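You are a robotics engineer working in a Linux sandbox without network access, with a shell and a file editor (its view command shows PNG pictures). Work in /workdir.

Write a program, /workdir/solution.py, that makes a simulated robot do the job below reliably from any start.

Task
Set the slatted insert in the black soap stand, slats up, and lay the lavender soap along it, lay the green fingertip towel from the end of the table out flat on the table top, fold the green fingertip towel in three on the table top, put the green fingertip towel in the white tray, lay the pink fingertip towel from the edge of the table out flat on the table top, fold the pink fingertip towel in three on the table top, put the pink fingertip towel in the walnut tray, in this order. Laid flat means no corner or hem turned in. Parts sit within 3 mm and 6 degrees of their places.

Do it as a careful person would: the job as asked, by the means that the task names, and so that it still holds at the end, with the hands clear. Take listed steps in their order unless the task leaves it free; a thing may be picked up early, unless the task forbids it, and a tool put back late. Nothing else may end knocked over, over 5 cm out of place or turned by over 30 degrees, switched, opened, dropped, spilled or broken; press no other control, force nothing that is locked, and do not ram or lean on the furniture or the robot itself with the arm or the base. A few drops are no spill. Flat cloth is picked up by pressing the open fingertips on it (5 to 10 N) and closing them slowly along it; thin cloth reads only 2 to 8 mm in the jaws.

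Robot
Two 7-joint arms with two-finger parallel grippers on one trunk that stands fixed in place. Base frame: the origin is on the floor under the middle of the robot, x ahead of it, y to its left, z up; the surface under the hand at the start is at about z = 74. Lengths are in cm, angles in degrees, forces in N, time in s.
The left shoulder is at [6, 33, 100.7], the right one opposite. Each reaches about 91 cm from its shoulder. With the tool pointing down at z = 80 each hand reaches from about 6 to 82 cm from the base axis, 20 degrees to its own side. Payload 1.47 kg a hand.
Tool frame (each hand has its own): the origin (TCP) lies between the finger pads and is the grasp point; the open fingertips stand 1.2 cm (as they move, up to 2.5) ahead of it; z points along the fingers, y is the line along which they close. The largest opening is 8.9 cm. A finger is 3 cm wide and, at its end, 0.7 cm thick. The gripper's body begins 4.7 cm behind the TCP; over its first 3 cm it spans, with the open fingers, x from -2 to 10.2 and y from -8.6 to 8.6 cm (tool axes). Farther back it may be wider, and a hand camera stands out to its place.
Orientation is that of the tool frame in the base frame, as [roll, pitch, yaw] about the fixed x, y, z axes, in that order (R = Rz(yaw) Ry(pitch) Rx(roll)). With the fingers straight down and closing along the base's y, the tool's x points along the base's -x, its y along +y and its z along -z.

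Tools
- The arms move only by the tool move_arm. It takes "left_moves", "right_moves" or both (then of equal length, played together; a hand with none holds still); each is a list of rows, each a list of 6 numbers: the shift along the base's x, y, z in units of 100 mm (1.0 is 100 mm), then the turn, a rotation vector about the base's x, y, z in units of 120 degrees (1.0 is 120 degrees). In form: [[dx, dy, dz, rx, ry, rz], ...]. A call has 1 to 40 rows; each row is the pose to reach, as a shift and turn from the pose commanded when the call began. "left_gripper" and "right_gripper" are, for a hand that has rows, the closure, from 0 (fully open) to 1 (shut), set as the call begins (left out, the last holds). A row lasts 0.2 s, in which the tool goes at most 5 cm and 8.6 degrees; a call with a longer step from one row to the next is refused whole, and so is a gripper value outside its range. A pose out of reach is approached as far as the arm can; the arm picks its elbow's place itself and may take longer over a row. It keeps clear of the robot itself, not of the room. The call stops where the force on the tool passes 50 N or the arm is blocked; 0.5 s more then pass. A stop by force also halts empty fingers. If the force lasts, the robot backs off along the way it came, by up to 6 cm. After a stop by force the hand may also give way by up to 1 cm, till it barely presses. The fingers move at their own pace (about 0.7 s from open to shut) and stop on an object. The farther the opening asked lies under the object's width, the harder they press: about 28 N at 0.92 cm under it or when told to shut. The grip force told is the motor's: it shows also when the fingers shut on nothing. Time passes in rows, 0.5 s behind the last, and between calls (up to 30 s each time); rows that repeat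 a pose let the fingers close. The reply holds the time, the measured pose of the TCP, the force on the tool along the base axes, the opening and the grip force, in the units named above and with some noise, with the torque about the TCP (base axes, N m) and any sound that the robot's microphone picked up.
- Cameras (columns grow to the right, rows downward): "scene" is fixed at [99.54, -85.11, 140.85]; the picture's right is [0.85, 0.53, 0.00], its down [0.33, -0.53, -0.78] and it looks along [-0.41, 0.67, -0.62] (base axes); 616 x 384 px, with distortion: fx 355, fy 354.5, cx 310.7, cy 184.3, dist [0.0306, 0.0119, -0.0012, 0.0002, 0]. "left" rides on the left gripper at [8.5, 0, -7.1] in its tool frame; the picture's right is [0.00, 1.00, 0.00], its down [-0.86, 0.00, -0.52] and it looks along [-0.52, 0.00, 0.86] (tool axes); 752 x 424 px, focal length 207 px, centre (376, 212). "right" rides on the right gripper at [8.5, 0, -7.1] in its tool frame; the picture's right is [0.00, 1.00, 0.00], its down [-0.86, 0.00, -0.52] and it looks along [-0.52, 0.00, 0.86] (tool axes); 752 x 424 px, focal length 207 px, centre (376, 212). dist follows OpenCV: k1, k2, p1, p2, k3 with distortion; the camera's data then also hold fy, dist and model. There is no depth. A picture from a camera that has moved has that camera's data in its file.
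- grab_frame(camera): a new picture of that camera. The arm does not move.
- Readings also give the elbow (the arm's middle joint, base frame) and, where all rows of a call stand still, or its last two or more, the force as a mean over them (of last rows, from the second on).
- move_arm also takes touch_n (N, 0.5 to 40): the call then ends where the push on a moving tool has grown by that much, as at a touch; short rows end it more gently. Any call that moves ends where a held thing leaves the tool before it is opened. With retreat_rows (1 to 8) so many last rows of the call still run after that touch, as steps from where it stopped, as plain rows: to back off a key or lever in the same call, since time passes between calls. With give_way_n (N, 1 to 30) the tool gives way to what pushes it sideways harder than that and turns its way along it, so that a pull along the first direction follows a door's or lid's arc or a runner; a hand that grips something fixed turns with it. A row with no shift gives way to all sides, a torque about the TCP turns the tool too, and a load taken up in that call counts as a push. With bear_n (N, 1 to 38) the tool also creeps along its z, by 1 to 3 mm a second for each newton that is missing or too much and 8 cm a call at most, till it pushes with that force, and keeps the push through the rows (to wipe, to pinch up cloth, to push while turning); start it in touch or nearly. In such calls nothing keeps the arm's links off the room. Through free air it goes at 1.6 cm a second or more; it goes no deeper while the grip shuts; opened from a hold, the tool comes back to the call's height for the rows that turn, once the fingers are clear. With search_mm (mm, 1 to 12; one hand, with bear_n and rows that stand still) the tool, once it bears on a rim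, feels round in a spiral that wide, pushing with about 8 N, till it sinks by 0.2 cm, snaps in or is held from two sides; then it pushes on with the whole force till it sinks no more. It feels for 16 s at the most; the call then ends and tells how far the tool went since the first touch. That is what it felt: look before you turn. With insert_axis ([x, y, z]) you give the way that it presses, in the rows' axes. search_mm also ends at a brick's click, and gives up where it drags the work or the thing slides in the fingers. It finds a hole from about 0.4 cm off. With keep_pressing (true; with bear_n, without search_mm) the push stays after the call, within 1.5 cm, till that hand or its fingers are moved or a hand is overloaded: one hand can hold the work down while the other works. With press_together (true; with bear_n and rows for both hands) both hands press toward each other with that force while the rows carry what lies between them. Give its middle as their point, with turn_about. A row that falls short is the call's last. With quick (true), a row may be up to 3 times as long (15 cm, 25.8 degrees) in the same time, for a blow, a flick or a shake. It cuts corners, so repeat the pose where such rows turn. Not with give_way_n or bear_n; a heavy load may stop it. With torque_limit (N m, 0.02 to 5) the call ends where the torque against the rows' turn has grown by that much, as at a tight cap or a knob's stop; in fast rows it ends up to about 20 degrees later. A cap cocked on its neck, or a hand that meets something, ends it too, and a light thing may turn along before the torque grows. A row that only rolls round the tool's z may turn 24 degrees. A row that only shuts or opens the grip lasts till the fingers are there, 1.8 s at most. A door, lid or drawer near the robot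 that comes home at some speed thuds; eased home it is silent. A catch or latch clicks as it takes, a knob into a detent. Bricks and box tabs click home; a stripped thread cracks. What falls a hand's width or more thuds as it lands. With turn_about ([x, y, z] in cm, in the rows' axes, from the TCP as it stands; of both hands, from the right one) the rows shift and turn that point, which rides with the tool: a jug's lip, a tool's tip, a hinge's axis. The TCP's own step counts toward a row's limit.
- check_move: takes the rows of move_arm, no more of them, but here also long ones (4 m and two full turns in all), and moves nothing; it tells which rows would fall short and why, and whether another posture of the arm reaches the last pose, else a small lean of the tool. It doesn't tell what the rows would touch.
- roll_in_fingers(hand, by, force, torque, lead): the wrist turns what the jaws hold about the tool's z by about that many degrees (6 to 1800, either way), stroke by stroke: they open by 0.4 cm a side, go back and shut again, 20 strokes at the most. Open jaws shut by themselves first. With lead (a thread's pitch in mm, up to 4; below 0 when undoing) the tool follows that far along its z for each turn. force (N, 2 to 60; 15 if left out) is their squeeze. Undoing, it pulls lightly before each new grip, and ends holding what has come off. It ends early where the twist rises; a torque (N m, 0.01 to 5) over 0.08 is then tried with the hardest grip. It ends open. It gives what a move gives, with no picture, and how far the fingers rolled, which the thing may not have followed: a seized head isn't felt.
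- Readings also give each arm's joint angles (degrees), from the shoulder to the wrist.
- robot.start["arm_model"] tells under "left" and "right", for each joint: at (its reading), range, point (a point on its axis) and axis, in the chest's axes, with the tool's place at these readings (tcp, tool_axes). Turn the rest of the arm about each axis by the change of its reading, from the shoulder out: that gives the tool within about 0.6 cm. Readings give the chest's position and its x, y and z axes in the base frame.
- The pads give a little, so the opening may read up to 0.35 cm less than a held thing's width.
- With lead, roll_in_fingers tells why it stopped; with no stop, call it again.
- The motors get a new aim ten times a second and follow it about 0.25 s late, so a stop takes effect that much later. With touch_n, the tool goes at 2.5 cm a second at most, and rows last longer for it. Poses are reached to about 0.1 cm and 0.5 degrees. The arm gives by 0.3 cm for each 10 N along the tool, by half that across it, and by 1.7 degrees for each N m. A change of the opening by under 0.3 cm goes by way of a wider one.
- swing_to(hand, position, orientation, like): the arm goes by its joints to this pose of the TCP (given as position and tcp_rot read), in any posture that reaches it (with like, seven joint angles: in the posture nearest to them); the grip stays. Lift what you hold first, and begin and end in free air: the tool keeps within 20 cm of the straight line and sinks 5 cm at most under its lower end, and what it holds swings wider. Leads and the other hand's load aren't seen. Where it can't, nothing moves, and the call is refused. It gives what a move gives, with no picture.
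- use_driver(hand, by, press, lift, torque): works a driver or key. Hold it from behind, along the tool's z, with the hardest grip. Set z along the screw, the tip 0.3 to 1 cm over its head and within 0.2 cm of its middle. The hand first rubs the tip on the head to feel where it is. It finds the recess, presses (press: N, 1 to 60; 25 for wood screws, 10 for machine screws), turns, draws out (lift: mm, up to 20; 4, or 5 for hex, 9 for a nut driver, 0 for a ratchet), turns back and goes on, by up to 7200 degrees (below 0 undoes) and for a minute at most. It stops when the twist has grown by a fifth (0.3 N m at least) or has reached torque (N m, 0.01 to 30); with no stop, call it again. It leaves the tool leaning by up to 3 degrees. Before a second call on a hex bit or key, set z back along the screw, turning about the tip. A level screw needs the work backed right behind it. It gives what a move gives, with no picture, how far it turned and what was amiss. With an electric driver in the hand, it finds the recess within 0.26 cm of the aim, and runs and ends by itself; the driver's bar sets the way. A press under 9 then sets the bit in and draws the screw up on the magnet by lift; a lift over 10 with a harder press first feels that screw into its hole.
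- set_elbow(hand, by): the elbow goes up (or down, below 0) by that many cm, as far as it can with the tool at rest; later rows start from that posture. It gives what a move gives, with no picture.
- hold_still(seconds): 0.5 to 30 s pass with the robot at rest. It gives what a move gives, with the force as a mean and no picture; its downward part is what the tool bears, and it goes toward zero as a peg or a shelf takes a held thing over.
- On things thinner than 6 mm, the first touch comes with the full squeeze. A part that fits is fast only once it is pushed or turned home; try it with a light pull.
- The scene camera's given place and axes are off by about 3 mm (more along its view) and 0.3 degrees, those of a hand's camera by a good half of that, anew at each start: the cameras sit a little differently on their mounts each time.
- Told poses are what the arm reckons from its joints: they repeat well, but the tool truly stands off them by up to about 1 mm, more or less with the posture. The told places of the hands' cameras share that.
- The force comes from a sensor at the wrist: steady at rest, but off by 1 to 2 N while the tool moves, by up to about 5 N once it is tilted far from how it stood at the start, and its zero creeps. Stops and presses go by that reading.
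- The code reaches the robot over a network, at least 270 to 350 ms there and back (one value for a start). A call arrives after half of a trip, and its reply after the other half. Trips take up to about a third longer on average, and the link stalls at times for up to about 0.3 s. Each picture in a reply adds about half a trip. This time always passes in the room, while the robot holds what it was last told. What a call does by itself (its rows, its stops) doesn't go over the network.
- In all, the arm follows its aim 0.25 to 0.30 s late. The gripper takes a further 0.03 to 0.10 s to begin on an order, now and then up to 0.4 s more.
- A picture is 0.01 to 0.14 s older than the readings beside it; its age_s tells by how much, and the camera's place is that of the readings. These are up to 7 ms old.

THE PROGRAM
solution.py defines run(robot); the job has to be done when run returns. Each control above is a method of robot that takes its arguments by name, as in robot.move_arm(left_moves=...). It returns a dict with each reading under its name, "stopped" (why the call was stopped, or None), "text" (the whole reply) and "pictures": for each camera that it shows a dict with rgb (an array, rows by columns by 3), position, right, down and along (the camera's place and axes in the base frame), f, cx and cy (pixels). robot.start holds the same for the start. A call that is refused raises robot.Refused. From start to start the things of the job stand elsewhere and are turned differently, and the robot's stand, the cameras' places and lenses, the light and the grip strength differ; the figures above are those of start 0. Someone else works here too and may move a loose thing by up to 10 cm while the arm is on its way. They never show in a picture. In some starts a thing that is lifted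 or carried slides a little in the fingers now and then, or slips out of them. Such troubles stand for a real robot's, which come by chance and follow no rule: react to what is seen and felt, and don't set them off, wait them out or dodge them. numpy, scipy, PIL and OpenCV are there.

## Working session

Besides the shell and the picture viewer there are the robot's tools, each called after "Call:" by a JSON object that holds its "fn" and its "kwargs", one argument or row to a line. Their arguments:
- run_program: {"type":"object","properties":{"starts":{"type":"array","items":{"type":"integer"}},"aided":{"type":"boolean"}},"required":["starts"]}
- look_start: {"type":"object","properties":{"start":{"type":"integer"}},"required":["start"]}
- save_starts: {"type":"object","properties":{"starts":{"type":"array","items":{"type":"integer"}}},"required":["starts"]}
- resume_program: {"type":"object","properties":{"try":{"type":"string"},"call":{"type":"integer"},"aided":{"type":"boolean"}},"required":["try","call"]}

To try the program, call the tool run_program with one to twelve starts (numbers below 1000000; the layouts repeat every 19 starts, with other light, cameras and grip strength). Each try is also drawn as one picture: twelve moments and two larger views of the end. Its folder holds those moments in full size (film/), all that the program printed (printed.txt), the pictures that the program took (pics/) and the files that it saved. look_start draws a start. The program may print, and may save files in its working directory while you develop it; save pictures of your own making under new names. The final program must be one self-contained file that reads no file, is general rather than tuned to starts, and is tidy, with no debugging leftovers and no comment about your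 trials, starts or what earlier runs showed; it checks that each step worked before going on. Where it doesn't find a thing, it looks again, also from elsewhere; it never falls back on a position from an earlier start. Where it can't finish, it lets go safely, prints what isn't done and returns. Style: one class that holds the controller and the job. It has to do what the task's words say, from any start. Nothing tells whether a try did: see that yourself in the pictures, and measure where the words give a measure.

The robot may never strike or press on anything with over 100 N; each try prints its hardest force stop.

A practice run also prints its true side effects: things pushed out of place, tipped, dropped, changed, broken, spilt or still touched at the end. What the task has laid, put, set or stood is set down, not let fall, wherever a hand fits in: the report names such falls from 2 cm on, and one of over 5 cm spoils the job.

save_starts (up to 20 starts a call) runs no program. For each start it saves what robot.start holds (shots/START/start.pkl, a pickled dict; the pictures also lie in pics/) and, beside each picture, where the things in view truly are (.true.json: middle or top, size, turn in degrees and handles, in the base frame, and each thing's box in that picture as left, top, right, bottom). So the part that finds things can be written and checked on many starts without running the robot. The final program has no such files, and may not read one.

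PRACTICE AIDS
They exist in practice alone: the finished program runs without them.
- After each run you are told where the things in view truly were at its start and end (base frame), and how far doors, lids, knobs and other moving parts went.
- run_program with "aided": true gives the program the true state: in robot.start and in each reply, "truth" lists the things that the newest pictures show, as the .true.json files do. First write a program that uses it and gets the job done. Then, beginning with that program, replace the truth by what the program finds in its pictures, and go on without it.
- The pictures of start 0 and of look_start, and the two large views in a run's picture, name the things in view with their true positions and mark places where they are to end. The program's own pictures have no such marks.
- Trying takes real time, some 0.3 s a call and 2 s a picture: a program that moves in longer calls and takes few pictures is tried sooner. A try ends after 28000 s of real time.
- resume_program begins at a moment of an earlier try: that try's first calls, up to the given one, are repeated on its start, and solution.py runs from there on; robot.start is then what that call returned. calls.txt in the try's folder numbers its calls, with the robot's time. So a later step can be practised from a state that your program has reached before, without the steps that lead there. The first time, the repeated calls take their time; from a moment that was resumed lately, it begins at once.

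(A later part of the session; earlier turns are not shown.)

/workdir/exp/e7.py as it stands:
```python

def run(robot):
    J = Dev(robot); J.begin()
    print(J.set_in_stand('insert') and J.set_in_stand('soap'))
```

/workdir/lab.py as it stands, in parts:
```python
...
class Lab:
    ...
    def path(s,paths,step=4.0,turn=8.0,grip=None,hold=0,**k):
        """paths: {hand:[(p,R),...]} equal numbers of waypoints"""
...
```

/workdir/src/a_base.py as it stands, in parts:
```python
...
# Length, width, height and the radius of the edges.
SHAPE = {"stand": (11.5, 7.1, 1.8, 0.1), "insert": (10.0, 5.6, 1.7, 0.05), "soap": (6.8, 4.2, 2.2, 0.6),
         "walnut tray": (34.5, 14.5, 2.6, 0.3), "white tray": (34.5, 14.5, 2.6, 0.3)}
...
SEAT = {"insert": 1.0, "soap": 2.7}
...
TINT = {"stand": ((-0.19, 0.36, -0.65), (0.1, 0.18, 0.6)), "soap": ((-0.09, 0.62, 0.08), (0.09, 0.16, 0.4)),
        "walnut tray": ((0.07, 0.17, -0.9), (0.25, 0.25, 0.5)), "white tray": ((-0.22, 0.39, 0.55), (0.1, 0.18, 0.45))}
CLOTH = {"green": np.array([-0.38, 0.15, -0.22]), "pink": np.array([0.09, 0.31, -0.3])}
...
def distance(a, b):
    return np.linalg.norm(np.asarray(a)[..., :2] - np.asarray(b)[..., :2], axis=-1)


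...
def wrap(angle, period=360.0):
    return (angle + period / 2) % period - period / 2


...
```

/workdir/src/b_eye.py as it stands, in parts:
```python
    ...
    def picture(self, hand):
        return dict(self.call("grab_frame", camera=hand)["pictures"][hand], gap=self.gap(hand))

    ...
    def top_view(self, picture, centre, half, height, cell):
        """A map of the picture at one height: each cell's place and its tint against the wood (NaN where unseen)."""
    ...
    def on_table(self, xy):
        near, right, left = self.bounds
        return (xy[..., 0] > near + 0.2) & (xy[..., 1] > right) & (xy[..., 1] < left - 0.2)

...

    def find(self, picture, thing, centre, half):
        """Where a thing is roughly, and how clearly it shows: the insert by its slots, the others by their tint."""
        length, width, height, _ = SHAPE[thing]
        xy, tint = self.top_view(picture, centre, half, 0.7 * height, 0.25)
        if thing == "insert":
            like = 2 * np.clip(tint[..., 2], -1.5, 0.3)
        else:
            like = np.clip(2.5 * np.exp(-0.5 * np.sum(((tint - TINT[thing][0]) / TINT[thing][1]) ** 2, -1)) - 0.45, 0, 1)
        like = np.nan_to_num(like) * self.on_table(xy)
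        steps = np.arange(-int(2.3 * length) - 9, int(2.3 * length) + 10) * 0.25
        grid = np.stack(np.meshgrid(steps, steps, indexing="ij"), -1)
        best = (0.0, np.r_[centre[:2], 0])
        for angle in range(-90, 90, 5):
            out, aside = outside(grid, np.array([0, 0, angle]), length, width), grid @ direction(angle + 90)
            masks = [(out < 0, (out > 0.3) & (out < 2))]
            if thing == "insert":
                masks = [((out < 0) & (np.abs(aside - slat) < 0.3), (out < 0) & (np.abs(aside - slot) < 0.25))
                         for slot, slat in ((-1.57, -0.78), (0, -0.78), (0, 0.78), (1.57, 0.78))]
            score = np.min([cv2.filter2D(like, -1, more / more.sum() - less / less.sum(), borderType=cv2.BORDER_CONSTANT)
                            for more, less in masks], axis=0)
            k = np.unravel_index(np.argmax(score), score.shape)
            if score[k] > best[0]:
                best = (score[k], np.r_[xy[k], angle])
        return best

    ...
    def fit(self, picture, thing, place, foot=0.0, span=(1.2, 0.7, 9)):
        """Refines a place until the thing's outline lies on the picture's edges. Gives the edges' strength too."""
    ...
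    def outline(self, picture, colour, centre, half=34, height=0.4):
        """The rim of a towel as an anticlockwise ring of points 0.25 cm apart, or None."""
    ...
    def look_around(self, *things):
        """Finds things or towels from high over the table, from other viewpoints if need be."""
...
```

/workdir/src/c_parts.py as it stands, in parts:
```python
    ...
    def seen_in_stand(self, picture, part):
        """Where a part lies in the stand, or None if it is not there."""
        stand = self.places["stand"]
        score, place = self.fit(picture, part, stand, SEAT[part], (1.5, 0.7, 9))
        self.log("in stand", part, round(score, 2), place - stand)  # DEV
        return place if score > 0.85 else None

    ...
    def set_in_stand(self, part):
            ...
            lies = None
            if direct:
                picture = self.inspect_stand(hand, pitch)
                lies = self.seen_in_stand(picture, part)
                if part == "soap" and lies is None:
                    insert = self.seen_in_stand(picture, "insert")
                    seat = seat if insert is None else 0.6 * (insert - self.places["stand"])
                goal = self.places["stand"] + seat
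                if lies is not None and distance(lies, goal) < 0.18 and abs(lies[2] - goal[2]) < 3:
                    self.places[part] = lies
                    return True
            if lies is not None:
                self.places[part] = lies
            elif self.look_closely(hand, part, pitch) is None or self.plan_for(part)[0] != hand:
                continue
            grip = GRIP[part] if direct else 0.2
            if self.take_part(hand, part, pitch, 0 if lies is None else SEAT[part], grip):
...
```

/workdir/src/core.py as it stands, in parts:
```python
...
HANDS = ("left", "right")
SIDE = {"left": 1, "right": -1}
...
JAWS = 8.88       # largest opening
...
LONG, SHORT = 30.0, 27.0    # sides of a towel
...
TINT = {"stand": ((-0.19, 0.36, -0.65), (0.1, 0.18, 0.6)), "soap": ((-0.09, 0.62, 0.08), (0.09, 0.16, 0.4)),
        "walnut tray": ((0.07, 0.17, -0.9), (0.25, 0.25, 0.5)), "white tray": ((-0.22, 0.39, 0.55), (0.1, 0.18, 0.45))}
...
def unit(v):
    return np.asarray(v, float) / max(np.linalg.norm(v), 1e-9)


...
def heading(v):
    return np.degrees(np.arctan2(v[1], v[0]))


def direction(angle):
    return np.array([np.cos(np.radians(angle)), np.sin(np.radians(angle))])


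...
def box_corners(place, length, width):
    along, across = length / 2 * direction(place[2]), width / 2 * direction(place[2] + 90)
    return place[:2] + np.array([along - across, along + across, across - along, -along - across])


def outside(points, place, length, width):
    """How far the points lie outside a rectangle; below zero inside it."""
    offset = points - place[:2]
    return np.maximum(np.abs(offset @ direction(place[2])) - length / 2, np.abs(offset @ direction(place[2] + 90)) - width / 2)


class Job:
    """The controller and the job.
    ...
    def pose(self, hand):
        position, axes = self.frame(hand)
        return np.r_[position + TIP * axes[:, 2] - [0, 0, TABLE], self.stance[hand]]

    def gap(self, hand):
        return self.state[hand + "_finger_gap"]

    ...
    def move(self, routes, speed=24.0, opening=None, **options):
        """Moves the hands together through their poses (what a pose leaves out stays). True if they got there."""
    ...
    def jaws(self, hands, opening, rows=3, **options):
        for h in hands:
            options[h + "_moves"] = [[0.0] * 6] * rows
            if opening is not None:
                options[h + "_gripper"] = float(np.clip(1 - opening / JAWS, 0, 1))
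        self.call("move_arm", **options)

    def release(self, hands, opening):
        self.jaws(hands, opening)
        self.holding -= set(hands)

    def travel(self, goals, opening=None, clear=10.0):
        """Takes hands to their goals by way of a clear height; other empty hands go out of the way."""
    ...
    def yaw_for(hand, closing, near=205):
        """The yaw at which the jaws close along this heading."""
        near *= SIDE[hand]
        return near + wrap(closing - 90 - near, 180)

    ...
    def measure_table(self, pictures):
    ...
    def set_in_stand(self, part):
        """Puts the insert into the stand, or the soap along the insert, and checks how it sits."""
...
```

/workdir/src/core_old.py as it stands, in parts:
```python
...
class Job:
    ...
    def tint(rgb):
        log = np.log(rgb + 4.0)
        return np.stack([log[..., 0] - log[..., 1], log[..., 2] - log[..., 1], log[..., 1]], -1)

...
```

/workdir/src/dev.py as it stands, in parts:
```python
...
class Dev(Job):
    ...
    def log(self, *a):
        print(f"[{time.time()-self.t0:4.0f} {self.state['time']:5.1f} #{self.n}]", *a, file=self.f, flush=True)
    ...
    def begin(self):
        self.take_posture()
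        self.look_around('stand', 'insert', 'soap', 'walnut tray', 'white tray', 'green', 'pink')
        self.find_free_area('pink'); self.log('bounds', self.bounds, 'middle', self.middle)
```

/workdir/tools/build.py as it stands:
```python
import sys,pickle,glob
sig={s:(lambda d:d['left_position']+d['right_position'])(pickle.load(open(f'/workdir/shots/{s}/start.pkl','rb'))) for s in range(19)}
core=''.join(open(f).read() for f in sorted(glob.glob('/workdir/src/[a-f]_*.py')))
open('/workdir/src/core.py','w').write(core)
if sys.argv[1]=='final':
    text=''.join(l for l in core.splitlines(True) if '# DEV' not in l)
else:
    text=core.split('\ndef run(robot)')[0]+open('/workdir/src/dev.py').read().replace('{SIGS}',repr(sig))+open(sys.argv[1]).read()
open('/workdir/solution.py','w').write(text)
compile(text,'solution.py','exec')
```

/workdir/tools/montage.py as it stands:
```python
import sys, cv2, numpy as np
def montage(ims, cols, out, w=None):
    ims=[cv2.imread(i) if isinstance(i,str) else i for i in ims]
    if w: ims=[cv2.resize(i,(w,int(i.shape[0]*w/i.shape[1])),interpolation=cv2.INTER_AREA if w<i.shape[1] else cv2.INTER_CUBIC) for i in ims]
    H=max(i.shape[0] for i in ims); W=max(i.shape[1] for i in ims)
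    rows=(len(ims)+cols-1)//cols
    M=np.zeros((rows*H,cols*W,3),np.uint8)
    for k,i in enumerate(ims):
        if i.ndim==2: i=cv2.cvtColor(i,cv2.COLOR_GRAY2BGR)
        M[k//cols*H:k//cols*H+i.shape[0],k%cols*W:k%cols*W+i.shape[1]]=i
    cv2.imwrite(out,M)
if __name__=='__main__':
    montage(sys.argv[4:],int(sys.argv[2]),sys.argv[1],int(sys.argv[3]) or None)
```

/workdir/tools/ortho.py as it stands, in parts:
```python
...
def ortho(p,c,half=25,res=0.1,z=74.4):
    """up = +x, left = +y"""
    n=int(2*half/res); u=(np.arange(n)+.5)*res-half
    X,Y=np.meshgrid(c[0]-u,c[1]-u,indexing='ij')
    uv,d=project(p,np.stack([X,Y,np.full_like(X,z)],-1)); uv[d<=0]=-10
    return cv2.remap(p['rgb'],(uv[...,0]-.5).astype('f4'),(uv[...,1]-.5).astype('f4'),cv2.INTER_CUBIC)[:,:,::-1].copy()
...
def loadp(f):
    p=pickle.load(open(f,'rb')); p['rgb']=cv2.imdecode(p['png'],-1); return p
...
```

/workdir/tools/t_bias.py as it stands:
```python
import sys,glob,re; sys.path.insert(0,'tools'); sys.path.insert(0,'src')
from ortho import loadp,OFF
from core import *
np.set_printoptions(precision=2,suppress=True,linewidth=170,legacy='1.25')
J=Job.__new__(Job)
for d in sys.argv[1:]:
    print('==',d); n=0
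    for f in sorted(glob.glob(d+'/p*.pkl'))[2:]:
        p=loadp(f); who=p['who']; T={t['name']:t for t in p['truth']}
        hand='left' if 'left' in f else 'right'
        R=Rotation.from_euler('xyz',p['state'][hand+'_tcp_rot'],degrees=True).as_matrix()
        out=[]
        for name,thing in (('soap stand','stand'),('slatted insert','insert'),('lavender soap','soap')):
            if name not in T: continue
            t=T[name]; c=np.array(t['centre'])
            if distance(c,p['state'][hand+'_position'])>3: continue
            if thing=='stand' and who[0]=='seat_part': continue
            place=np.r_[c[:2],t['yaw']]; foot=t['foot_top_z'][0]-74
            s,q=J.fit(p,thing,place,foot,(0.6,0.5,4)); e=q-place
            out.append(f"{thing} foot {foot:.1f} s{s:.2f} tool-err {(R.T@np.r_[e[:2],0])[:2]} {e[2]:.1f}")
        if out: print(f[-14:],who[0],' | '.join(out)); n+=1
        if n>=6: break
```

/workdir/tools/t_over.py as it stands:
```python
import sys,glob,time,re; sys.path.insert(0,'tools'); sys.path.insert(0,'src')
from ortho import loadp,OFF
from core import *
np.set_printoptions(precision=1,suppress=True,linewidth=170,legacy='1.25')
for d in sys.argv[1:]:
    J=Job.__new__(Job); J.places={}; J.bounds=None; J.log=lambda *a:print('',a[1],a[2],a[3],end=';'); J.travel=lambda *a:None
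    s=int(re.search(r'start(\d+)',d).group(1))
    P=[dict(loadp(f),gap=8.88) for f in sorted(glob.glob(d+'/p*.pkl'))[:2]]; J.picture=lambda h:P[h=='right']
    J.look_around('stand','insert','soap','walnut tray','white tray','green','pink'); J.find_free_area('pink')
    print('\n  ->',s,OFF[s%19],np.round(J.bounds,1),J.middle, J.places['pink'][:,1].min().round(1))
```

```bash
cd /workdir; sed -i 's/"stand": (11.5, 7.1, 1.8, 0.1)/"stand": (11.2, 7.1, 1.8, 0.3)/' src/a_base.py; python3 tools/build.py exp/e7.py; python3 tools/t_bias.py runs/009* | grep -E "==|\|" | cut -c1-150; python3 - <<'E'
import sys,glob; sys.path.insert(0,'tools')
from ortho import loadp
import numpy as np
for d in sorted(glob.glob('runs/00[89]*')):
    for f in sorted(glob.glob(d+'/p*.pkl'))[2:]:
        p=loadp(f); T={t['name']:t for t in p['truth']}
        if 'lavender soap' in T and 'soap stand' in T and abs(T['lavender soap']['centre'][2]-77.8)<.2: print(f,p['who'][0],end='; ')
E
```

```text
== runs/009_start19
== runs/009_start24
/p020_left.pkl look_closely stand foot 0.0 s1.11 tool-err [ 0.18 -0.01] 0.1 | insert foot 1.0 s1.44 tool-err [0.16 0.06] 0.5
/p028_left.pkl look_closely stand foot 0.0 s1.16 tool-err [0.17 0.  ] 0.1 | insert foot 1.0 s1.46 tool-err [0.17 0.05] 0.4
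== runs/009_start26
== runs/009_start27
/p036_left.pkl look_closely stand foot 0.0 s1.19 tool-err [-0.03 -0.06] -0.3 | insert foot 1.0 s1.33 tool-err [ 0.08 -0.01] -0.7
== runs/009_start29
p036_right.pkl look_closely stand foot 0.0 s1.12 tool-err [-0.27  0.01] 0.2 | insert foot 1.0 s1.25 tool-err [-0.23  0.03] 0.3
== runs/009_start33
/p020_left.pkl look_closely stand foot 0.0 s1.10 tool-err [-0.17  0.02] 0.1 | insert foot 1.0 s1.25 tool-err [-0.06  0.07] -0.2
p022_right.pkl look_closely stand foot 0.0 s1.11 tool-err [0.18 0.03] 0.2 | insert foot 1.0 s1.28 tool-err [ 0.02 -0.01] -0.4
/p029_left.pkl look_closely stand foot 0.0 s1.07 tool-err [-0.21  0.03] 0.4 | insert foot 1.0 s1.24 tool-err [-0.13  0.06] -0.3
== runs/009_start36
/p020_left.pkl look_closely stand foot 0.0 s1.00 tool-err [-0.06 -0.  ] 0.1 | insert foot 1.0 s1.21 tool-err [0.13 0.05] 0.1
/p032_left.pkl look_closely stand foot 0.0 s1.03 tool-err [-0.07 -0.03] 0.1 | insert foot 1.0 s1.22 tool-err [0.16 0.03] 0.2
== runs/009_start37
p023_right.pkl look_closely stand foot 0.0 s1.13 tool-err [-0.01  0.2 ] 0.2 | insert foot 1.0 s1.28 tool-err [-0.08  0.23] -0.4
p025_right.pkl look_closely stand foot 0.0 s1.15 tool-err [-0.01  0.18] 0.1 | insert foot 1.0 s1.29 tool-err [-0.08  0.22] -0.4
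p032_right.pkl look_closely stand foot 0.0 s1.14 tool-err [-0.02  0.2 ] 0.0 | insert foot 1.0 s1.29 tool-err [-0.09  0.24] -0.4
runs/008_start0/p055_right.pkl run; runs/008_start0/p059_right.pkl run; runs/008_start1/p052_right.pkl run; runs/008_start1/p055_right.pkl run; runs/008_start1/p059_right.pkl run; runs/008_start11/p040_left.pkl run; runs/008_start11/p043_left.pkl run; runs/008_start11/p047_left.pkl run; runs/008_start16/p043_right.pkl run; runs/008_start16/p047_right.pkl run; runs/008_start18/p040_right.pkl run; runs/008_start3/p052_right.pkl run; runs/008_start3/p055_right.pkl run; runs/008_start3/p059_right.pkl run; 
```

```bash
cd /workdir; python3 - <<'E'
s=open('src/b_eye.py').read()
s=s.replace('def find(self, picture, thing, centre, half):','def find(self, picture, thing, centre, half, foot=0.0):')
s=s.replace('xy, tint = self.top_view(picture, centre, half, 0.7 * height, 0.25)','xy, tint = self.top_view(picture, centre, half, foot + 0.7 * height, 0.25)\n        tint[..., 2] = np.maximum(tint[..., 2], -1.5 if thing == "insert" else -0.7)')
s=s.replace('like = 2 * np.clip(tint[..., 2], -1.5, 0.3)','like = 2 * np.minimum(tint[..., 2], 0.3)')
open('src/b_eye.py','w').write(s)
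s=open('src/a_base.py').read()
s=s.replace('((0.07, 0.17, -0.9), (0.25, 0.25, 0.5))','((0.07, 0.17, -0.7), (0.25, 0.25, 0.35))')
open('src/a_base.py','w').write(s)
s=open('src/c_parts.py').read()
s=s.replace('''        stand = self.places["stand"]
        score, place = self.fit(picture, part, stand, SEAT[part], (1.5, 0.7, 9))
''','''        place = stand = self.places["stand"]
        if part == "soap":
            clear, rough = self.find(picture, part, stand, 12, SEAT[part])
            if clear < 0.5 or distance(rough, stand) > 3.5:
                return None
            place = np.r_[rough[:2], stand[2] + wrap(rough[2] - stand[2], 180)]
        score, place = self.fit(picture, part, place, SEAT[part], (1.5, 0.7, 9))
''')
s=s.replace('distance(lies, goal) < 0.18','distance(lies, goal) < 0.24')
open('src/c_parts.py','w').write(s)
E
python3 tools/build.py exp/e7.py; python3 tools/t_over.py runs/009* runs/008* 2>&1 | sed -E 's/\[[^]]*\]//g' | cut -c1-170 | grep -v -- '->'
```

```text
 stand 0.98 ; insert 1.06 ; soap 0.98 ; walnut tray 0.66 ; white tray 0.86 ; green 2.56 ; pink 3.64 ;
 stand 0.98 ; insert 1.14 ; soap 0.95 ; walnut tray 0.73 ; white tray 0.84 ; green 2.15 ; pink 3.69 ;
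 stand 0.97 ; insert 1.66 ; soap 0.96 ; walnut tray 0.83 ; white tray 0.91 ; green 2.15 ; pink 3.74 ;
 stand 0.96 ; insert 0.89 ; soap 0.95 ; walnut tray 0.84 ; white tray 0.94 ; green 2.12 ; pink 4.16 ;
 stand 0.98 ; insert 1.31 ; soap 0.98 ; walnut tray 0.62 ; white tray 0.93 ; green 2.53 ; pink 3.57 ;
 stand 0.96 ; insert 1.12 ; soap 0.98 ; walnut tray 0.66 ; white tray 0.9 ; green 2.18 ; pink 3.79 ;
 stand 0.96 ; insert 0.99 ; soap 0.95 ; walnut tray 0.57 ; white tray 0.92 ; green 2.23 ; pink 3.97 ;
 stand 0.96 ; insert 1.13 ; soap 0.97 ; walnut tray 0.48 ; white tray 0.87 ; green 2.41 ; pink 0 False; walnut tray 0.48 ; pink 0 False; walnut tray 0.48 ; pink 0 False;T
  File "/workdir/tools/t_over.py", line 9, in <module>
    J.look_around('stand','insert','soap','walnut tray','white tray','green','pink'); J.find_free_area('pink')
    ~~~~~~~~~~~~~^^^^^^^^^^^^^^^^^^^^^^^^^^^^^^^^^^^^^^^^^^^^^^^^^^^^^^^^^^^^^^^^^^^
  File "/workdir/src/core.py", line 367, in look_around
    raise LookupError("cannot find: " + ", ".join(missing))
LookupError: cannot find: walnut tray, pink
```

```bash
cd /workdir; cat > /tmp/v.py <<'E'
import sys,glob,re; sys.path.insert(0,'tools'); sys.path.insert(0,'src')
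from ortho import *
from montage import montage
from core import *
np.set_printoptions(precision=2,suppress=True,linewidth=170,legacy='1.25')
J=Job.__new__(Job); ims=[]
for d in ['runs/009_start37','runs/009_start36','runs/009_start29','runs/008_start18']:
    for f in sorted(glob.glob(d+'/p*.pkl'))[:2]:
        p=dict(loadp(f),gap=8.88); T={t['name']:t for t in p['truth']}
        t=T.get('walnut tray')
        if not t: continue
        place=np.r_[t['centre'][:2],t['yaw']]
        xy,tint=J.top_view(p,place,25,1.8,.25); o=outside(xy,place,34.5,14.5)
        print(f,np.nanpercentile(tint[o<0],[10,50,90],axis=0).tolist().__repr__()[:0],np.nanpercentile(tint[o<0],[10,50,90],axis=0).T.ravel(),'|',np.nanpercentile(tint[(o>.3)&(o<2)],[10,50,90],axis=0).T.ravel())
        ims.append(ortho(p,place,25,.2,75.8))
montage(ims,8,'view/a.png')
E
python3 /tmp/v.py
```

```text
runs/009_start37/p004_left.pkl  [-0.02  0.01  0.14  0.01  0.15  0.19 -1.48 -0.45 -0.35] | [-0.03  0.03  0.21 -0.16  0.02  0.11 -1.58 -0.78  0.05]
runs/009_start37/p005_right.pkl  [-0.05 -0.02  0.11  0.08  0.24  0.27 -1.22 -0.34 -0.26] | [-0.04  0.    0.04 -0.01  0.04  0.14 -0.93 -0.23  0.03]
runs/009_start36/p004_left.pkl  [-0.05 -0.02  0.13  0.05  0.23  0.26 -1.41 -0.39 -0.29] | [-0.05  0.02  0.18 -0.14  0.01  0.13 -1.44 -0.82  0.08]
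runs/009_start36/p005_right.pkl  [ 0.02  0.05  0.1   0.11  0.19  0.23 -0.98 -0.58 -0.44] | [-0.03  0.    0.04 -0.03  0.02  0.09 -0.55 -0.27  0.05]
runs/009_start29/p004_left.pkl  [-0.02  0.01  0.16 -0.04  0.15  0.18 -1.46 -0.41 -0.29] | [-0.11 -0.01  0.23 -0.19  0.03  0.21 -1.47 -0.65 -0.1 ]
runs/009_start29/p005_right.pkl  [-0.    0.02  0.08  0.11  0.21  0.25 -1.01 -0.45 -0.35] | [-0.04 -0.01  0.04 -0.03  0.04  0.15 -0.78 -0.29 -0.02]
runs/008_start18/p004_left.pkl  [-0.01  0.03  0.18 -0.    0.14  0.18 -1.45 -0.41 -0.29] | [-0.08  0.04  0.23 -0.18 -0.    0.11 -1.58 -0.81  0.08]
runs/008_start18/p005_right.pkl  [-0.05 -0.03  0.1   0.09  0.24  0.27 -1.13 -0.32 -0.24] | [-0.03  0.    0.04 -0.01  0.03  0.14 -0.94 -0.27 -0.01]
```

View /workdir/view/a.png

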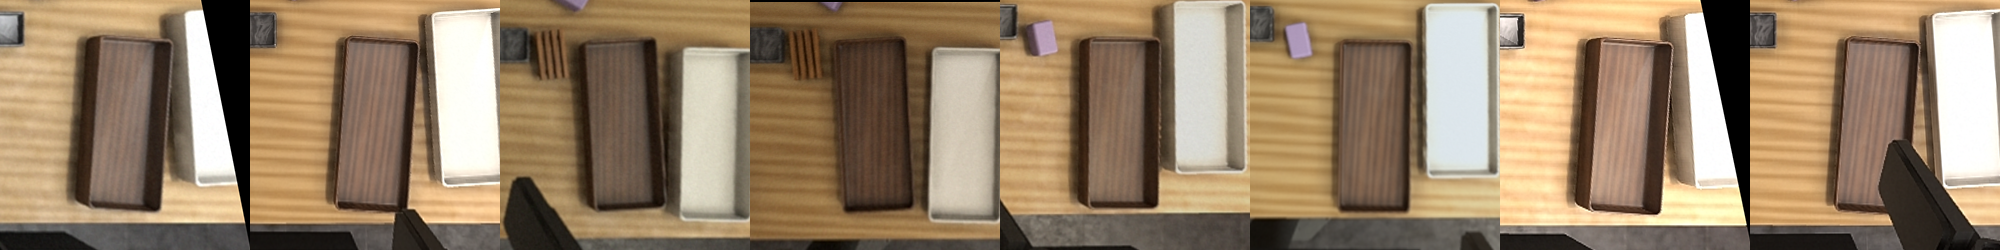

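```bash
cd /workdir; cat > /tmp/v.py <<'E'
import sys,glob,re; sys.path.insert(0,'tools'); sys.path.insert(0,'src')
from ortho import *
import core
from core import *
np.set_printoptions(precision=2,suppress=True,linewidth=170,legacy='1.25')
J=Job.__new__(Job); D=[]
for d in sorted(glob.glob('runs/00[89]*')):
    P=[dict(loadp(f),gap=8.88) for f in sorted(glob.glob(d+'/p*.pkl'))[:2]]
    J.measure_table(P); D.append((P[1],J.bounds))
for tint in [((0.04,0.2,-0.55),(0.2,0.12,0.3)),((0.04,0.2,-0.6),(0.2,0.13,0.3)),((0.04,0.22,-0.55),(0.2,0.12,0.27))]:
    core.TINT['walnut tray']=tint; S=[];Er=[];E2=[]
    for p,b in D:
        J.bounds=b; t={t['name']:t for t in p['truth']}['walnut tray']; place=np.r_[t['centre'][:2],t['yaw']]
        s,q=J.find(p,'walnut tray',(50,-30),40); S.append(s); Er.append(distance(q,place))
        s2,q2=J.fit(p,'walnut tray',q,0,(1.2,0.9,4)); E2.append((distance(q2,place),q2[2]-place[2]))
    print(np.array(S),'\n',np.array(Er),'\n',np.array(E2).T)
E
python3 /tmp/v.py
```

```text
[0.75 0.82 0.87 0.87 0.33 0.82 0.88 0.86 0.79 0.84 0.88 0.89 0.65 0.86 0.71 0.46] 
 [ 0.39  0.5   0.28  0.7  13.01  0.36  0.21  0.32  0.2   0.41  0.22  0.45  0.9   0.07  0.25  0.88] 
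 [[ 0.3   0.39  0.56  0.27 11.41  0.38  0.39  0.53  0.27  0.22  0.53  0.66  0.42  0.56  0.41  0.27]
 [-0.46  0.22 -0.08  0.    7.48  0.22  0.08 -0.38 -0.3  -0.22 -0.22 -0.62  0.48  0.22 -0.3   0.6 ]]
[0.77 0.84 0.88 0.88 0.31 0.84 0.89 0.88 0.81 0.85 0.89 0.9  0.66 0.86 0.71 0.4 ] 
 [ 0.25  0.5   0.28  0.28 13.01  0.36  0.21  0.51  0.2   0.18  0.25  0.51  0.81  0.07  0.54  5.41] 
 [[ 0.28  0.39  0.56  0.26 11.41  0.38  0.39  0.52  0.27  0.2   0.53  0.65  0.4   0.56  0.39  5.04]
 [-0.44  0.22 -0.08  0.    7.48  0.22  0.08 -0.22 -0.3  -0.22 -0.14 -0.62  0.56  0.22 -0.22  7.52]]
[0.85 0.88 0.88 0.9  0.32 0.87 0.89 0.89 0.87 0.86 0.89 0.9  0.68 0.85 0.76 0.51] 
 [0.39 0.4  0.28 0.28 6.05 0.36 0.21 0.32 0.05 0.18 0.22 0.45 0.9  0.07 0.05 0.53] 
 [[  0.3    0.36   0.56   0.26   4.77   0.38   0.39   0.53   0.26   0.2    0.53   0.66   0.42   0.56   0.39   0.26]
 [ -0.46   0.22  -0.08   0.   -40.78   0.22   0.08  -0.38  -0.3   -0.22  -0.22  -0.62   0.48   0.22  -0.3    0.6 ]]
```

```bash
cd /workdir; python3 - <<'E'
s=open('src/b_eye.py').read()
s=s.replace('''        like = np.nan_to_num(like) * self.on_table(xy)
''','''        seen, like = np.isfinite(like) * 1.0, np.nan_to_num(like) * self.on_table(xy)

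        def mean(mask):
            total, share = (cv2.filter2D(cells, -1, mask / mask.sum(), borderType=cv2.BORDER_CONSTANT) for cells in (like, seen))
            return total / np.maximum(share, 0.7)

''')
s=s.replace('''            score = np.min([cv2.filter2D(like, -1, more / more.sum() - less / less.sum(), borderType=cv2.BORDER_CONSTANT)
                            for more, less in masks], axis=0)
''','''            score = np.min([mean(more) - mean(less) for more, less in masks], axis=0)
''')
s=s.replace('np.isfinite(like) * 1.0, np.nan_to_num(like) * self.on_table(xy)','np.float32(np.isfinite(like)), np.float32(np.nan_to_num(like) * self.on_table(xy))')
open('src/b_eye.py','w').write(s)
s=open('src/a_base.py').read()
s=s.replace('((0.07, 0.17, -0.7), (0.25, 0.25, 0.35))','((0.04, 0.22, -0.55), (0.2, 0.12, 0.27))')
open('src/a_base.py','w').write(s)
E
python3 tools/build.py exp/e7.py; time python3 tools/t_over.py runs/009* runs/008* 2>&1 | sed -E 's/; (green|pink).*//; s/(stand|soap|white tray) ([0-9.]+) \[[^]]*\]/\1 \2/g' | cut -c1-170 | grep -v -- '->'
```

```text
 stand 0.98; insert 1.06 [81.   0.8 20. ]; soap 0.98; walnut tray 0.88 [ 48.  -33.2   0. ]; white tray 0.86
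 stand 0.98; insert 1.14 [ 61.8  18.8 -45. ]; soap 0.95; walnut tray 0.87 [ 50.2 -23.    5. ]; white tray 0.84
 stand 0.97; insert 1.66 [79.8  5.  55. ]; soap 0.96; walnut tray 0.9 [ 49.8 -22.    0. ]; white tray 0.91
 stand 0.96; insert 0.89 [ 82.    9.2 -70. ]; soap 0.95; walnut tray 0.91 [ 51.2 -22.8  -5. ]; white tray 0.94
 stand 0.98; insert 1.31 [79.8  6.8 55. ]; soap 0.98; walnut tray 0.69 [ 47.  -34.5   0. ]; white tray 0.93
 stand 0.96; insert 1.12 [ 67.2  23.8 -60. ]; soap 0.97; walnut tray 0.9 [ 47.8 -16.2  -5. ]; white tray 0.9
 stand 0.96; insert 0.99 [65.2 -8.8  5. ]; soap 0.95; walnut tray 0.77 [ 50.8 -23.    5. ]; white tray 0.92
 stand 0.96; insert 1.13 [57.8 -6.5 75. ]; soap 0.97; walnut tray 0.67 [ 43.2 -50.   -5. ]; white tray 0.87
 stand 0.97; insert 0.92 [80.2  2.5 20. ]; soap 0.99; walnut tray 0.86 [ 48.2 -33.5   0. ]; white tray 0.87
 stand 0.97; insert 0.8 [ 57.8 -18.  -85. ]; soap 0.97; walnut tray 0.89 [ 49.5 -34.   -5. ]; white tray 0.92
 stand 0.97; insert 1.01 [52.8 19.2 80. ]; soap 0.97; walnut tray 0.92 [ 45.5 -18.    0. ]; white tray 0.92
 stand 0.97; insert 1.26 [58.  5. 75.]; soap 0.98; walnut tray 0.91 [ 47.5 -31.   -5. ]; white tray 0.9
 stand 0.96; insert 1.44 [57.5 -6.8 75. ]; soap 0.97; walnut tray 0.56 [ 42.8 -50.2  -5. ]; white tray 0.86
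 stand 0.97; insert 1.19 [78.8 11.2 10. ]; soap 0.97; walnut tray 0.9 [ 45.  -28.2   0. ]; white tray 0.91
 stand 0.96; insert 0.99 [ 61.5  18.2 -45. ]; soap 0.95; walnut tray 0.9 [ 50.2 -22.8   5. ]; white tray 0.88
 stand 0.97; insert 1.36 [ 82.8   9.8 -70. ]; soap 0.94; walnut tray 0.9 [ 51.2 -23.   -5. ]; white tray 0.93
real	6m31.911s
user	6m26.835s
sys	0m4.252s
```

```bash
cd /workdir; python3 - <<'E'
s=open('src/b_eye.py').read()
a=s.index('        seen, like = np.float32'); b=s.index('        steps = np.arange(-int(2.3')
s=s[:a]+'        like = np.float32(np.nan_to_num(like) * self.on_table(xy))\n'+s[b:]
s=s.replace('''            score = np.min([mean(more) - mean(less) for more, less in masks], axis=0)
''','''            score = np.min([cv2.filter2D(like, -1, more / more.sum() - less / less.sum(), borderType=cv2.BORDER_CONSTANT)
                            for more, less in masks], axis=0)
''')
open('src/b_eye.py','w').write(s)
E
cat > src/d_cloth.py <<'E'

    # ------------------------------------------------------------------ the rim of a towel

    @staticmethod
    def area(ring):
        """The area within a rim, as a share of a flat towel's."""
        return cv2.contourArea(ring.astype(np.float32)) / (LONG * SHORT)

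    @staticmethod
    def box(ring):
        """The smallest rectangle round a rim: its place (heading within 45 degrees of x), depth and width."""
        centre, size, angle = cv2.minAreaRect(ring.astype(np.float32))
        return np.r_[centre, wrap(angle, 90)], *(size[::-1] if abs(wrap(angle, 180)) > 45 else size)

    @staticmethod
    def angles(ring, near, far):
        """The inner angle at each point of a rim, between its stretches from near to far points away."""
        ahead, behind = (np.roll(ring, way * far, 0) - np.roll(ring, way * near, 0) for way in (-1, 1))
        return (heading(behind.T) - heading(ahead.T)) % 360

    @staticmethod
    def bulge(arc):
        return np.abs((arc - arc[0]) @ direction(heading(arc[-1] - arc[0]) + 90)).max()

    @staticmethod
    def inward(ring, point):
        return unit(ring[distance(ring, point) < 6].mean(0) - point + 0.05 * (ring.mean(0) - point))

    def whole_hems(self, ring):
        """Stretches of a rim that look like a whole hem between two true corners, as (fault, start, end)."""
        sharp, angle = self.angles(ring, 0, 10), self.angles(ring, 2, 16)
        corners = np.flatnonzero((sharp == ndimage.minimum_filter1d(sharp, 21, mode="wrap")) & (angle < 140))
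        hems = []
        for a, b in itertools.permutations(corners, 2):
            misfit = np.abs(distance(ring[a], ring[b]) + 0.4 - [SHORT, LONG]).min()
            arc = np.roll(ring, -a, 0)[:(b - a) % len(ring) + 1]
            hems.append((misfit / 2 + self.bulge(arc) / 1.5 + (abs(angle[a] - 90) + abs(angle[b] - 90)) / 20, ring[a], ring[b]))
        return [hem for hem in hems if hem[0] < 3.5]

    def is_flat(self, ring):
        place, *sides = self.box(ring)
        missing = max(distance(ring, corner).min() for corner in box_corners(place, *sides))
        self.log("flat?", place, np.round(sides, 1), round(missing, 1), round(self.area(ring), 2))  # DEV
        return min(sides) > SHORT - 0.8 and max(sides) > LONG - 0.8 and missing < 1.4 and self.area(ring) > 0.96

    # ------------------------------------------------------------------ laying a towel flat

    def survey(self, colour, centre=None):
        """A towel's rim as seen from above the middle of the free area, or from above another spot."""
        x, y = self.middle if centre is None else centre[:2]
        hand = "left" if y > self.middle[1] + 10 and not self.holding else "right"
        self.travel({hand: [x - 1.5, y, 28, SIDE[hand] * 180, 13]}, JAWS)
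        ring = self.outline(self.picture(hand), colour, (x, y))
        if ring is None:
            self.let_go()
            self.look_around(colour)
            ring = self.places[colour]
        self.places[colour] = ring
        return ring

    def pinch(self, grasps, opening=4.5, above=2.0):
        """Presses the open fingertips on cloth and closes them along it. A grasp is (x, y, yaw)."""
        self.travel({h: [x, y, above, yaw, 0] for h, (x, y, yaw) in grasps.items()}, opening)
        self.move({h: [[x, y, -0.3]] for h, (x, y, _) in grasps.items()}, speed=2.5, touch_n=4)
        if len(grasps) > 1:
            self.jaws(grasps, None, rows=4, bear_n=6)
        self.jaws(grasps, 0, bear_n=6)
        self.holding |= set(grasps)
        return self.has_cloth()

    def pinch_tip(self, hand, tip, inward, depth=3.0, above=2.0):
        return self.pinch({hand: (*(tip + depth * inward), self.yaw_for(hand, heading(inward)))}, above=above)

    def has_cloth(self):
        return all(self.gap(h) > 0.1 for h in self.holding)

    def let_go(self):
        """Lowers what the hands hold to the table and opens them."""
        if self.holding:
            self.move({h: [[*self.pose(h)[:2], min(self.pose(h)[2], 3.5)]] for h in self.holding}, speed=14)
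            self.release(list(self.holding), 5)

    def trail(self, ring, tip):
        """Lifts the towel by a tip and draws it out along the diagonal of the free area; the left hand keeps hold."""
        x, y = self.middle
        return (self.pinch_tip("left", tip, self.inward(ring, tip), above=4)
                and self.move({"left": [[*self.pose("left")[:2], 36], [x - 10.5, y - 16, 41, 143]]}) and self.has_cloth()
                and self.move({"left": [[x + 14.5, y + 17, 2.5]]}, speed=18) and self.has_cloth())

    def draw_taut(self, x, y, height, yaw, widest):
        """Lifts the towel between both hands and pulls it just taut. Gives half the distance between the hands."""
        half = min(distance(self.pose("left"), self.pose("right")) - 0.6, widest - 4) / 2
        self.move({h: [[*self.pose(h)[:2], 9], [x, y + SIDE[h] * half, height, SIDE[h] * yaw]] for h in HANDS}, speed=18)
        self.move({h: [[x, y + SIDE[h] * widest / 2, height]] for h in HANDS}, speed=2.5, touch_n=2)
        self.log("taut", distance(self.pose("left"), self.pose("right")))  # DEV
        return distance(self.pose("left"), self.pose("right")) / 2 - 0.15

    def lay_over_fold(self, ring, tip):
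        """Takes the hem beside the trailing tip as well and lays the towel doubled, so that a corner sticks out."""
        start = int(np.argmin(distance(ring, tip)))
        arcs = [ring[(start + way * np.arange(36)) % len(ring)] for way in (1, -1)]
        held = self.pose("left")[:2]
        way, arc = max(zip((1, -1), arcs), key=lambda pair: abs(wrap(heading(pair[1][-1] - tip) - heading(held - tip))) - 15 * self.bulge(pair[1][4:]))
        spot = arc[-1] + 2 * direction(heading(arc[-1] - arc[16]) + way * 90)
        if not self.pinch_tip("right", spot, unit(held - spot), 0):
            return False
        x, y = self.middle + [0, 2]
        half = self.draw_taut(x - 11, y, 27, 180, 38)
        return self.has_cloth() and self.move({h: [[x + 11.5, y + SIDE[h] * half, 2.5]] for h in HANDS}, speed=16) and self.has_cloth()

    def lay_down(self, way, depth, yaw, widest):
        """Lays the towel, held at two corners, on the free area: away from the robot (way 1) or toward it (-1)."""
        (x, y), hang = self.middle - [way * depth / 2, 0], depth - 3.75
        half = self.draw_taut(x - way * 1.6, y, hang + 5, yaw, widest)
        course = ((-1.6, hang + 2.75), (-0.6, hang - 0.75), (6.4, hang - 2.75), (hang - 3.85, 6), (hang + 0.65, 1.2))
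        if not (self.has_cloth() and self.move({h: [[x + way * u, y + SIDE[h] * half, z] for u, z in course] for h in HANDS}, speed=16)):
            return False
        self.release(HANDS, 4)
        self.move({h: [[x + way * (hang + u), y + SIDE[h] * half, z] for u, z in ((3.2, 1.2), (4.2, 5))] for h in HANDS}, speed=10)
        return True

    def open_out(self, colour, ring):
        """Opens a crumpled towel out. The left hand finds a corner and keeps it, the right hand finds the next one."""
        tip = ring[np.argmin(self.angles(ring, 2, 16) + 3 * distance(ring, self.middle))]
        for attempt in range(4):
            if not self.trail(ring, tip):
                return False
            ring = self.survey(colour)
            lengths = distance(ring, self.pose("left"))
            tip = ring[np.argmax(lengths)]
            self.log("trailed", lengths.max())  # DEV
            if lengths.max() > 33 or attempt == 3:
                break
            self.let_go()
        if not self.lay_over_fold(ring, tip):
            return False
        self.release(["right"], 5)
        ring = self.survey(colour)
        tip = ring[np.argmin(ring[:, 0])]
        return self.pinch_tip("right", tip, self.inward(ring, tip)) and self.lay_down(-1, 30, 180, 30)

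    def lay_by_hem(self, start, end):
        """Takes a hem by its corners and lays the towel anew, with that hem leading. Gives the way it went."""
        along = unit(end - start)
        outward = np.array([along[1], -along[0]])
        way = -1 if outward[0] < -0.7 else 1
        spots = [end - 2.3 * along - 2 * outward, start + 2.3 * along - 2 * outward][::way]
        grasps = {h: (*spot, SIDE[h] * 270 + heading(way * outward)) for h, spot in zip(HANDS, spots)}
        depth = LONG if distance(start, end) < 28.2 else SHORT
        return way * (self.pinch(grasps, 3.5) and self.lay_down(way, depth, 270, LONG - 3.5))

    def lay_flat(self, colour):
        """Lays a towel flat with its long sides across the table. Gives its rim, or None."""
        way, ring = 0, self.survey(colour, self.places[colour].mean(0))
        for _ in range(10):
            flat = self.is_flat(ring)
            if flat and self.box(ring)[2] > 28.5:
                return ring
            hems = self.whole_hems(ring) if self.area(ring) > 0.6 else []
            self.log("hems", [(round(f, 1), (a + b) / 2) for f, a, b in hems])  # DEV

            def cost(hem):
                outward = direction(heading(hem[2] - hem[1]) - 90)
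                if flat:
                    return 5 * (distance(*hem[1:]) < 28.2) + outward[1] * np.sign(self.middle[1])
                return hem[0] + way * outward[0] + 2 * abs(outward[1])

            way = self.lay_by_hem(*min(hems, key=cost)[1:]) if hems else -self.open_out(colour, ring)
            self.let_go()
            ring = self.survey(colour)
        return None
E
cat > exp/e8.py <<'E'

def run(robot):
    J = Dev(robot); J.begin()
    print(J.set_in_stand('insert') and J.set_in_stand('soap'), round(J.state['time']))
    print(J.lay_flat('green') is not None, round(J.state['time']))
E
sed -i 's/for _ in range(10):\n            flat/XX/' src/d_cloth.py; python3 tools/build.py exp/e8.py; python3 -c "
import sys; sys.path.insert(0,'src'); import core"
```

```text
(no output)
```

```bash
cd /workdir; cat tools/kin.py | head -50; sed -n 44,62p runs/007_start5/log.txt | cut -c1-200; sed -n 45,52p runs/007_start5/calls.txt | cut -c1-250
```

```text
import numpy as np, pickle
from scipy.spatial.transform import Rotation as Rot
from scipy.optimize import least_squares
import sys; sys.path.insert(0,'/workdir')
from lab import ori
S=pickle.load(open('/workdir/shots/0/start.pkl','rb'))
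CH=np.array([0,0,100.71])
def rod(a,t):
    K=np.array([[0,-a[2],a[1]],[a[2],0,-a[0]],[-a[1],a[0],0]]); return np.eye(3)+np.sin(t)*K+(1-np.cos(t))*K@K
def fk(h,q,all=False):
    m=S['arm_model'][h]; R=np.eye(3); t=np.zeros(3); pts=[]; ax=[]
    for i in range(7):
        p=np.array(m['point'][i]); a=np.array(m['axis'][i]); a/=np.linalg.norm(a)
        pts.append(R@p+t+CH); ax.append(R@a)
        Ri=rod(a,np.radians(q[i]-m['at'][i]))
        t=R@(p-Ri@p)+t; R=R@Ri
    P=R@np.array(m['tcp'])+t+CH; T=R@np.array(m['tool_axes']).T
    return (P,T,np.array(pts),np.array(ax)) if all else (P,T)
def ik(h,p,R,q0=None,it=60):
    m=S['arm_model'][h]; q=np.array(m['at'] if q0 is None else q0,float); rg=np.array(m['range'])
    for _ in range(it):
        P,T,pts,ax=fk(h,q,True)
        e=np.r_[p-P,30*Rot.from_matrix(R@T.T).as_rotvec()]
        if np.linalg.norm(e)<0.02: break
        J=np.r_[np.cross(ax,P-pts).T,30*ax.T]
        e*=min(1,8/np.linalg.norm(e))
        q=np.clip(q+np.degrees(J.T@np.linalg.solve(J@J.T+4*np.eye(6),e)),rg[:,0],rg[:,1])
    P,T=fk(h,q)
    return q,np.linalg.norm(np.r_[p-P,30*Rot.from_matrix(R@T.T).as_rotvec()])
if __name__=='__main__':
    for h in ['left','right']:
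        print(h,fk(h,[26.8, 28.3, 13.4, 119.0, -11.4, 33.7, -131.7] if h=='left' else [-87.9, 43.7, 117.7, 124.5, -38.4, 81.4, -135.5]))
    for z in [76,85,100,115,125]:
      for pitch in [-30,0,15,30,45,60,90]:
        q=None
        for r in range(45,110):
            q,e=ik('right',np.array([6+r,-33,z]),ori(0,pitch),q)
            if e>0.2: break
        print(z,pitch,r-1,end=' | ')
      print()
[  270 113.1 #40] lay_by_edge<flatten 17 L[57.1, 16.4, 1.2] F[-0.5, 0.2, 0.7] g0.36 R[57.0, -5.5, 1.2] F[0.1, 0.0, 1.9] g0.57 
[  276 115.7 #41] lay_by_edge<flatten 3 L[57.0, 16.5, 1.2] F[0.2, 0.2, 0.2] g4.03 R[57.0, -5.5, 1.2] F[0.2, 0.1, 0.0] g3.97 
[  280 117.3 #42] lay_by_edge<flatten 4 L[60.5, 16.4, 5.0] F[0.1, 0.6, 0.0] g4.03 R[60.5, -5.5, 5.0] F[0.2, 0.3, -0.2] g3.97 
[  282 120.5 #43] survey<flatten 12 L[46.1, 5.6, 25.9] F[0.6, 0.3, -0.2] g4.03 R[42.0, -24.5, 25.1] F[0.3, 0.2, 0.3] g3.97 
[  283 120.5 #44] pic left survey<flatten<run [([[62.3, -7.6, 74.6], [33.2, -7.3, 74.3], [33.0, 19.5, 74.3], [62.4, 18.1, 75.6]], 1.0)]
[  283 120.5 #44] stage 3 edges [np.float64(0.73), np.float64(1.85), np.float64(2.62), np.float64(3.32)] (array([30.07809448, 26.92760086]), array([0.99594601, 0.5955323 , 0.38743581, 0.85750856]), 0.
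[  288 126.8 #45] pinch<pinch_edge 24 L[35.6, 17.1, 2.0] F[0.1, -0.2, -0.4] g3.57 R[60.3, 16.3, 1.9] F[0.2, 0.1, 0.1] g3.44 
[  293 128.7 #46] pinch<pinch_edge 5 L[35.6, 17.2, 0.4] F[-0.2, -0.1, 2.4] g3.57 R[60.4, 16.3, 0.6] F[0.4, 0.4, 1.6] g3.44 stopped in row 5 (left hand): the force on the tool changed by as much as was
[  297 130.3 #47] pinch<pinch_edge 4 L[35.6, 17.2, 0.4] F[-1.2, 0.2, 5.6] g3.57 R[60.4, 16.4, 0.5] F[-0.7, -0.9, 5.9] g3.49 
[  303 132.5 #48] pinch<pinch_edge 3 L[35.7, 17.1, 0.4] F[-1.1, -1.0, 6.5] g0.44 R[60.4, 16.4, 0.4] F[0.2, -0.6, 5.3] g0.44 
[  318 136.8 #49] lift_pair<lay_by_edge 17 L[30.4, 17.7, 30.8] F[0.0, 0.0, -0.4] g0.44 R[30.4, -6.6, 30.6] F[0.3, 0.4, 0.0] g0.44 
[  322 138.2 #50] lift_pair<lay_by_edge 3 L[30.5, 18.1, 30.9] F[-0.1, -1.2, -0.3] g0.44 R[30.5, -7.0, 30.8] F[0.3, 1.4, -0.2] g0.44 stopped in row 3 (left hand): the force on the tool changed by as mu
[  335 142.6 #51] lay_by_edge<flatten 17 L[57.0, 17.7, 1.3] F[-0.5, -2.1, 3.7] g0.44 R[57.0, -6.9, 1.1] F[0.5, 0.9, 1.1] g0.44 
[  341 145.2 #52] lay_by_edge<flatten 3 L[57.1, 17.7, 1.3] F[0.0, 0.3, 0.0] g4.03 R[57.0, -6.9, 1.1] F[0.3, 0.3, -0.2] g4.03 
[  345 146.8 #53] lay_by_edge<flatten 4 L[60.3, 18.1, 4.8] F[-0.3, -0.1, -0.2] g4.03 R[60.5, -6.9, 5.0] F[0.3, 0.1, 0.0] g4.03 
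[  347 150.1 #54] survey<flatten 12 L[46.0, 5.5, 26.0] F[0.5, 0.0, 0.1] g4.03 R[42.0, -24.5, 25.0] F[0.3, 0.2, -0.1] g4.03 
[  348 150.1 #55] pic left survey<flatten<run [([[37.8, -9.1, 74.4], [38.0, 20.4, 74.3], [60.8, 20.8, 74.3], [61.1, -8.4, 74.3]], 0.89)]
[  348 150.1 #55] stage 3 edges [np.float64(0.83), np.float64(1.61)] (array([24.65393066, 30.39888954]), array([0.47486943, 1.00921481, 0.59425705, 0.21520257]), 0.7909375592813701)
[  353 154.3 #56] pinch<pinch_edge 14 L[40.2, 17.9, 2.0] F[0.3, 0.3, -0.4] g3.53 R[40.0, -6.7, 1.9] F[0.3, 0.3, 0.0] g3.57 
45 126.8 s move_arm
46 128.7 s move_arm
47 130.3 s move_arm
48 132.5 s move_arm
49 136.8 s move_arm
50 138.2 s move_arm
51 142.6 s move_arm
52 145.2 s move_arm
```

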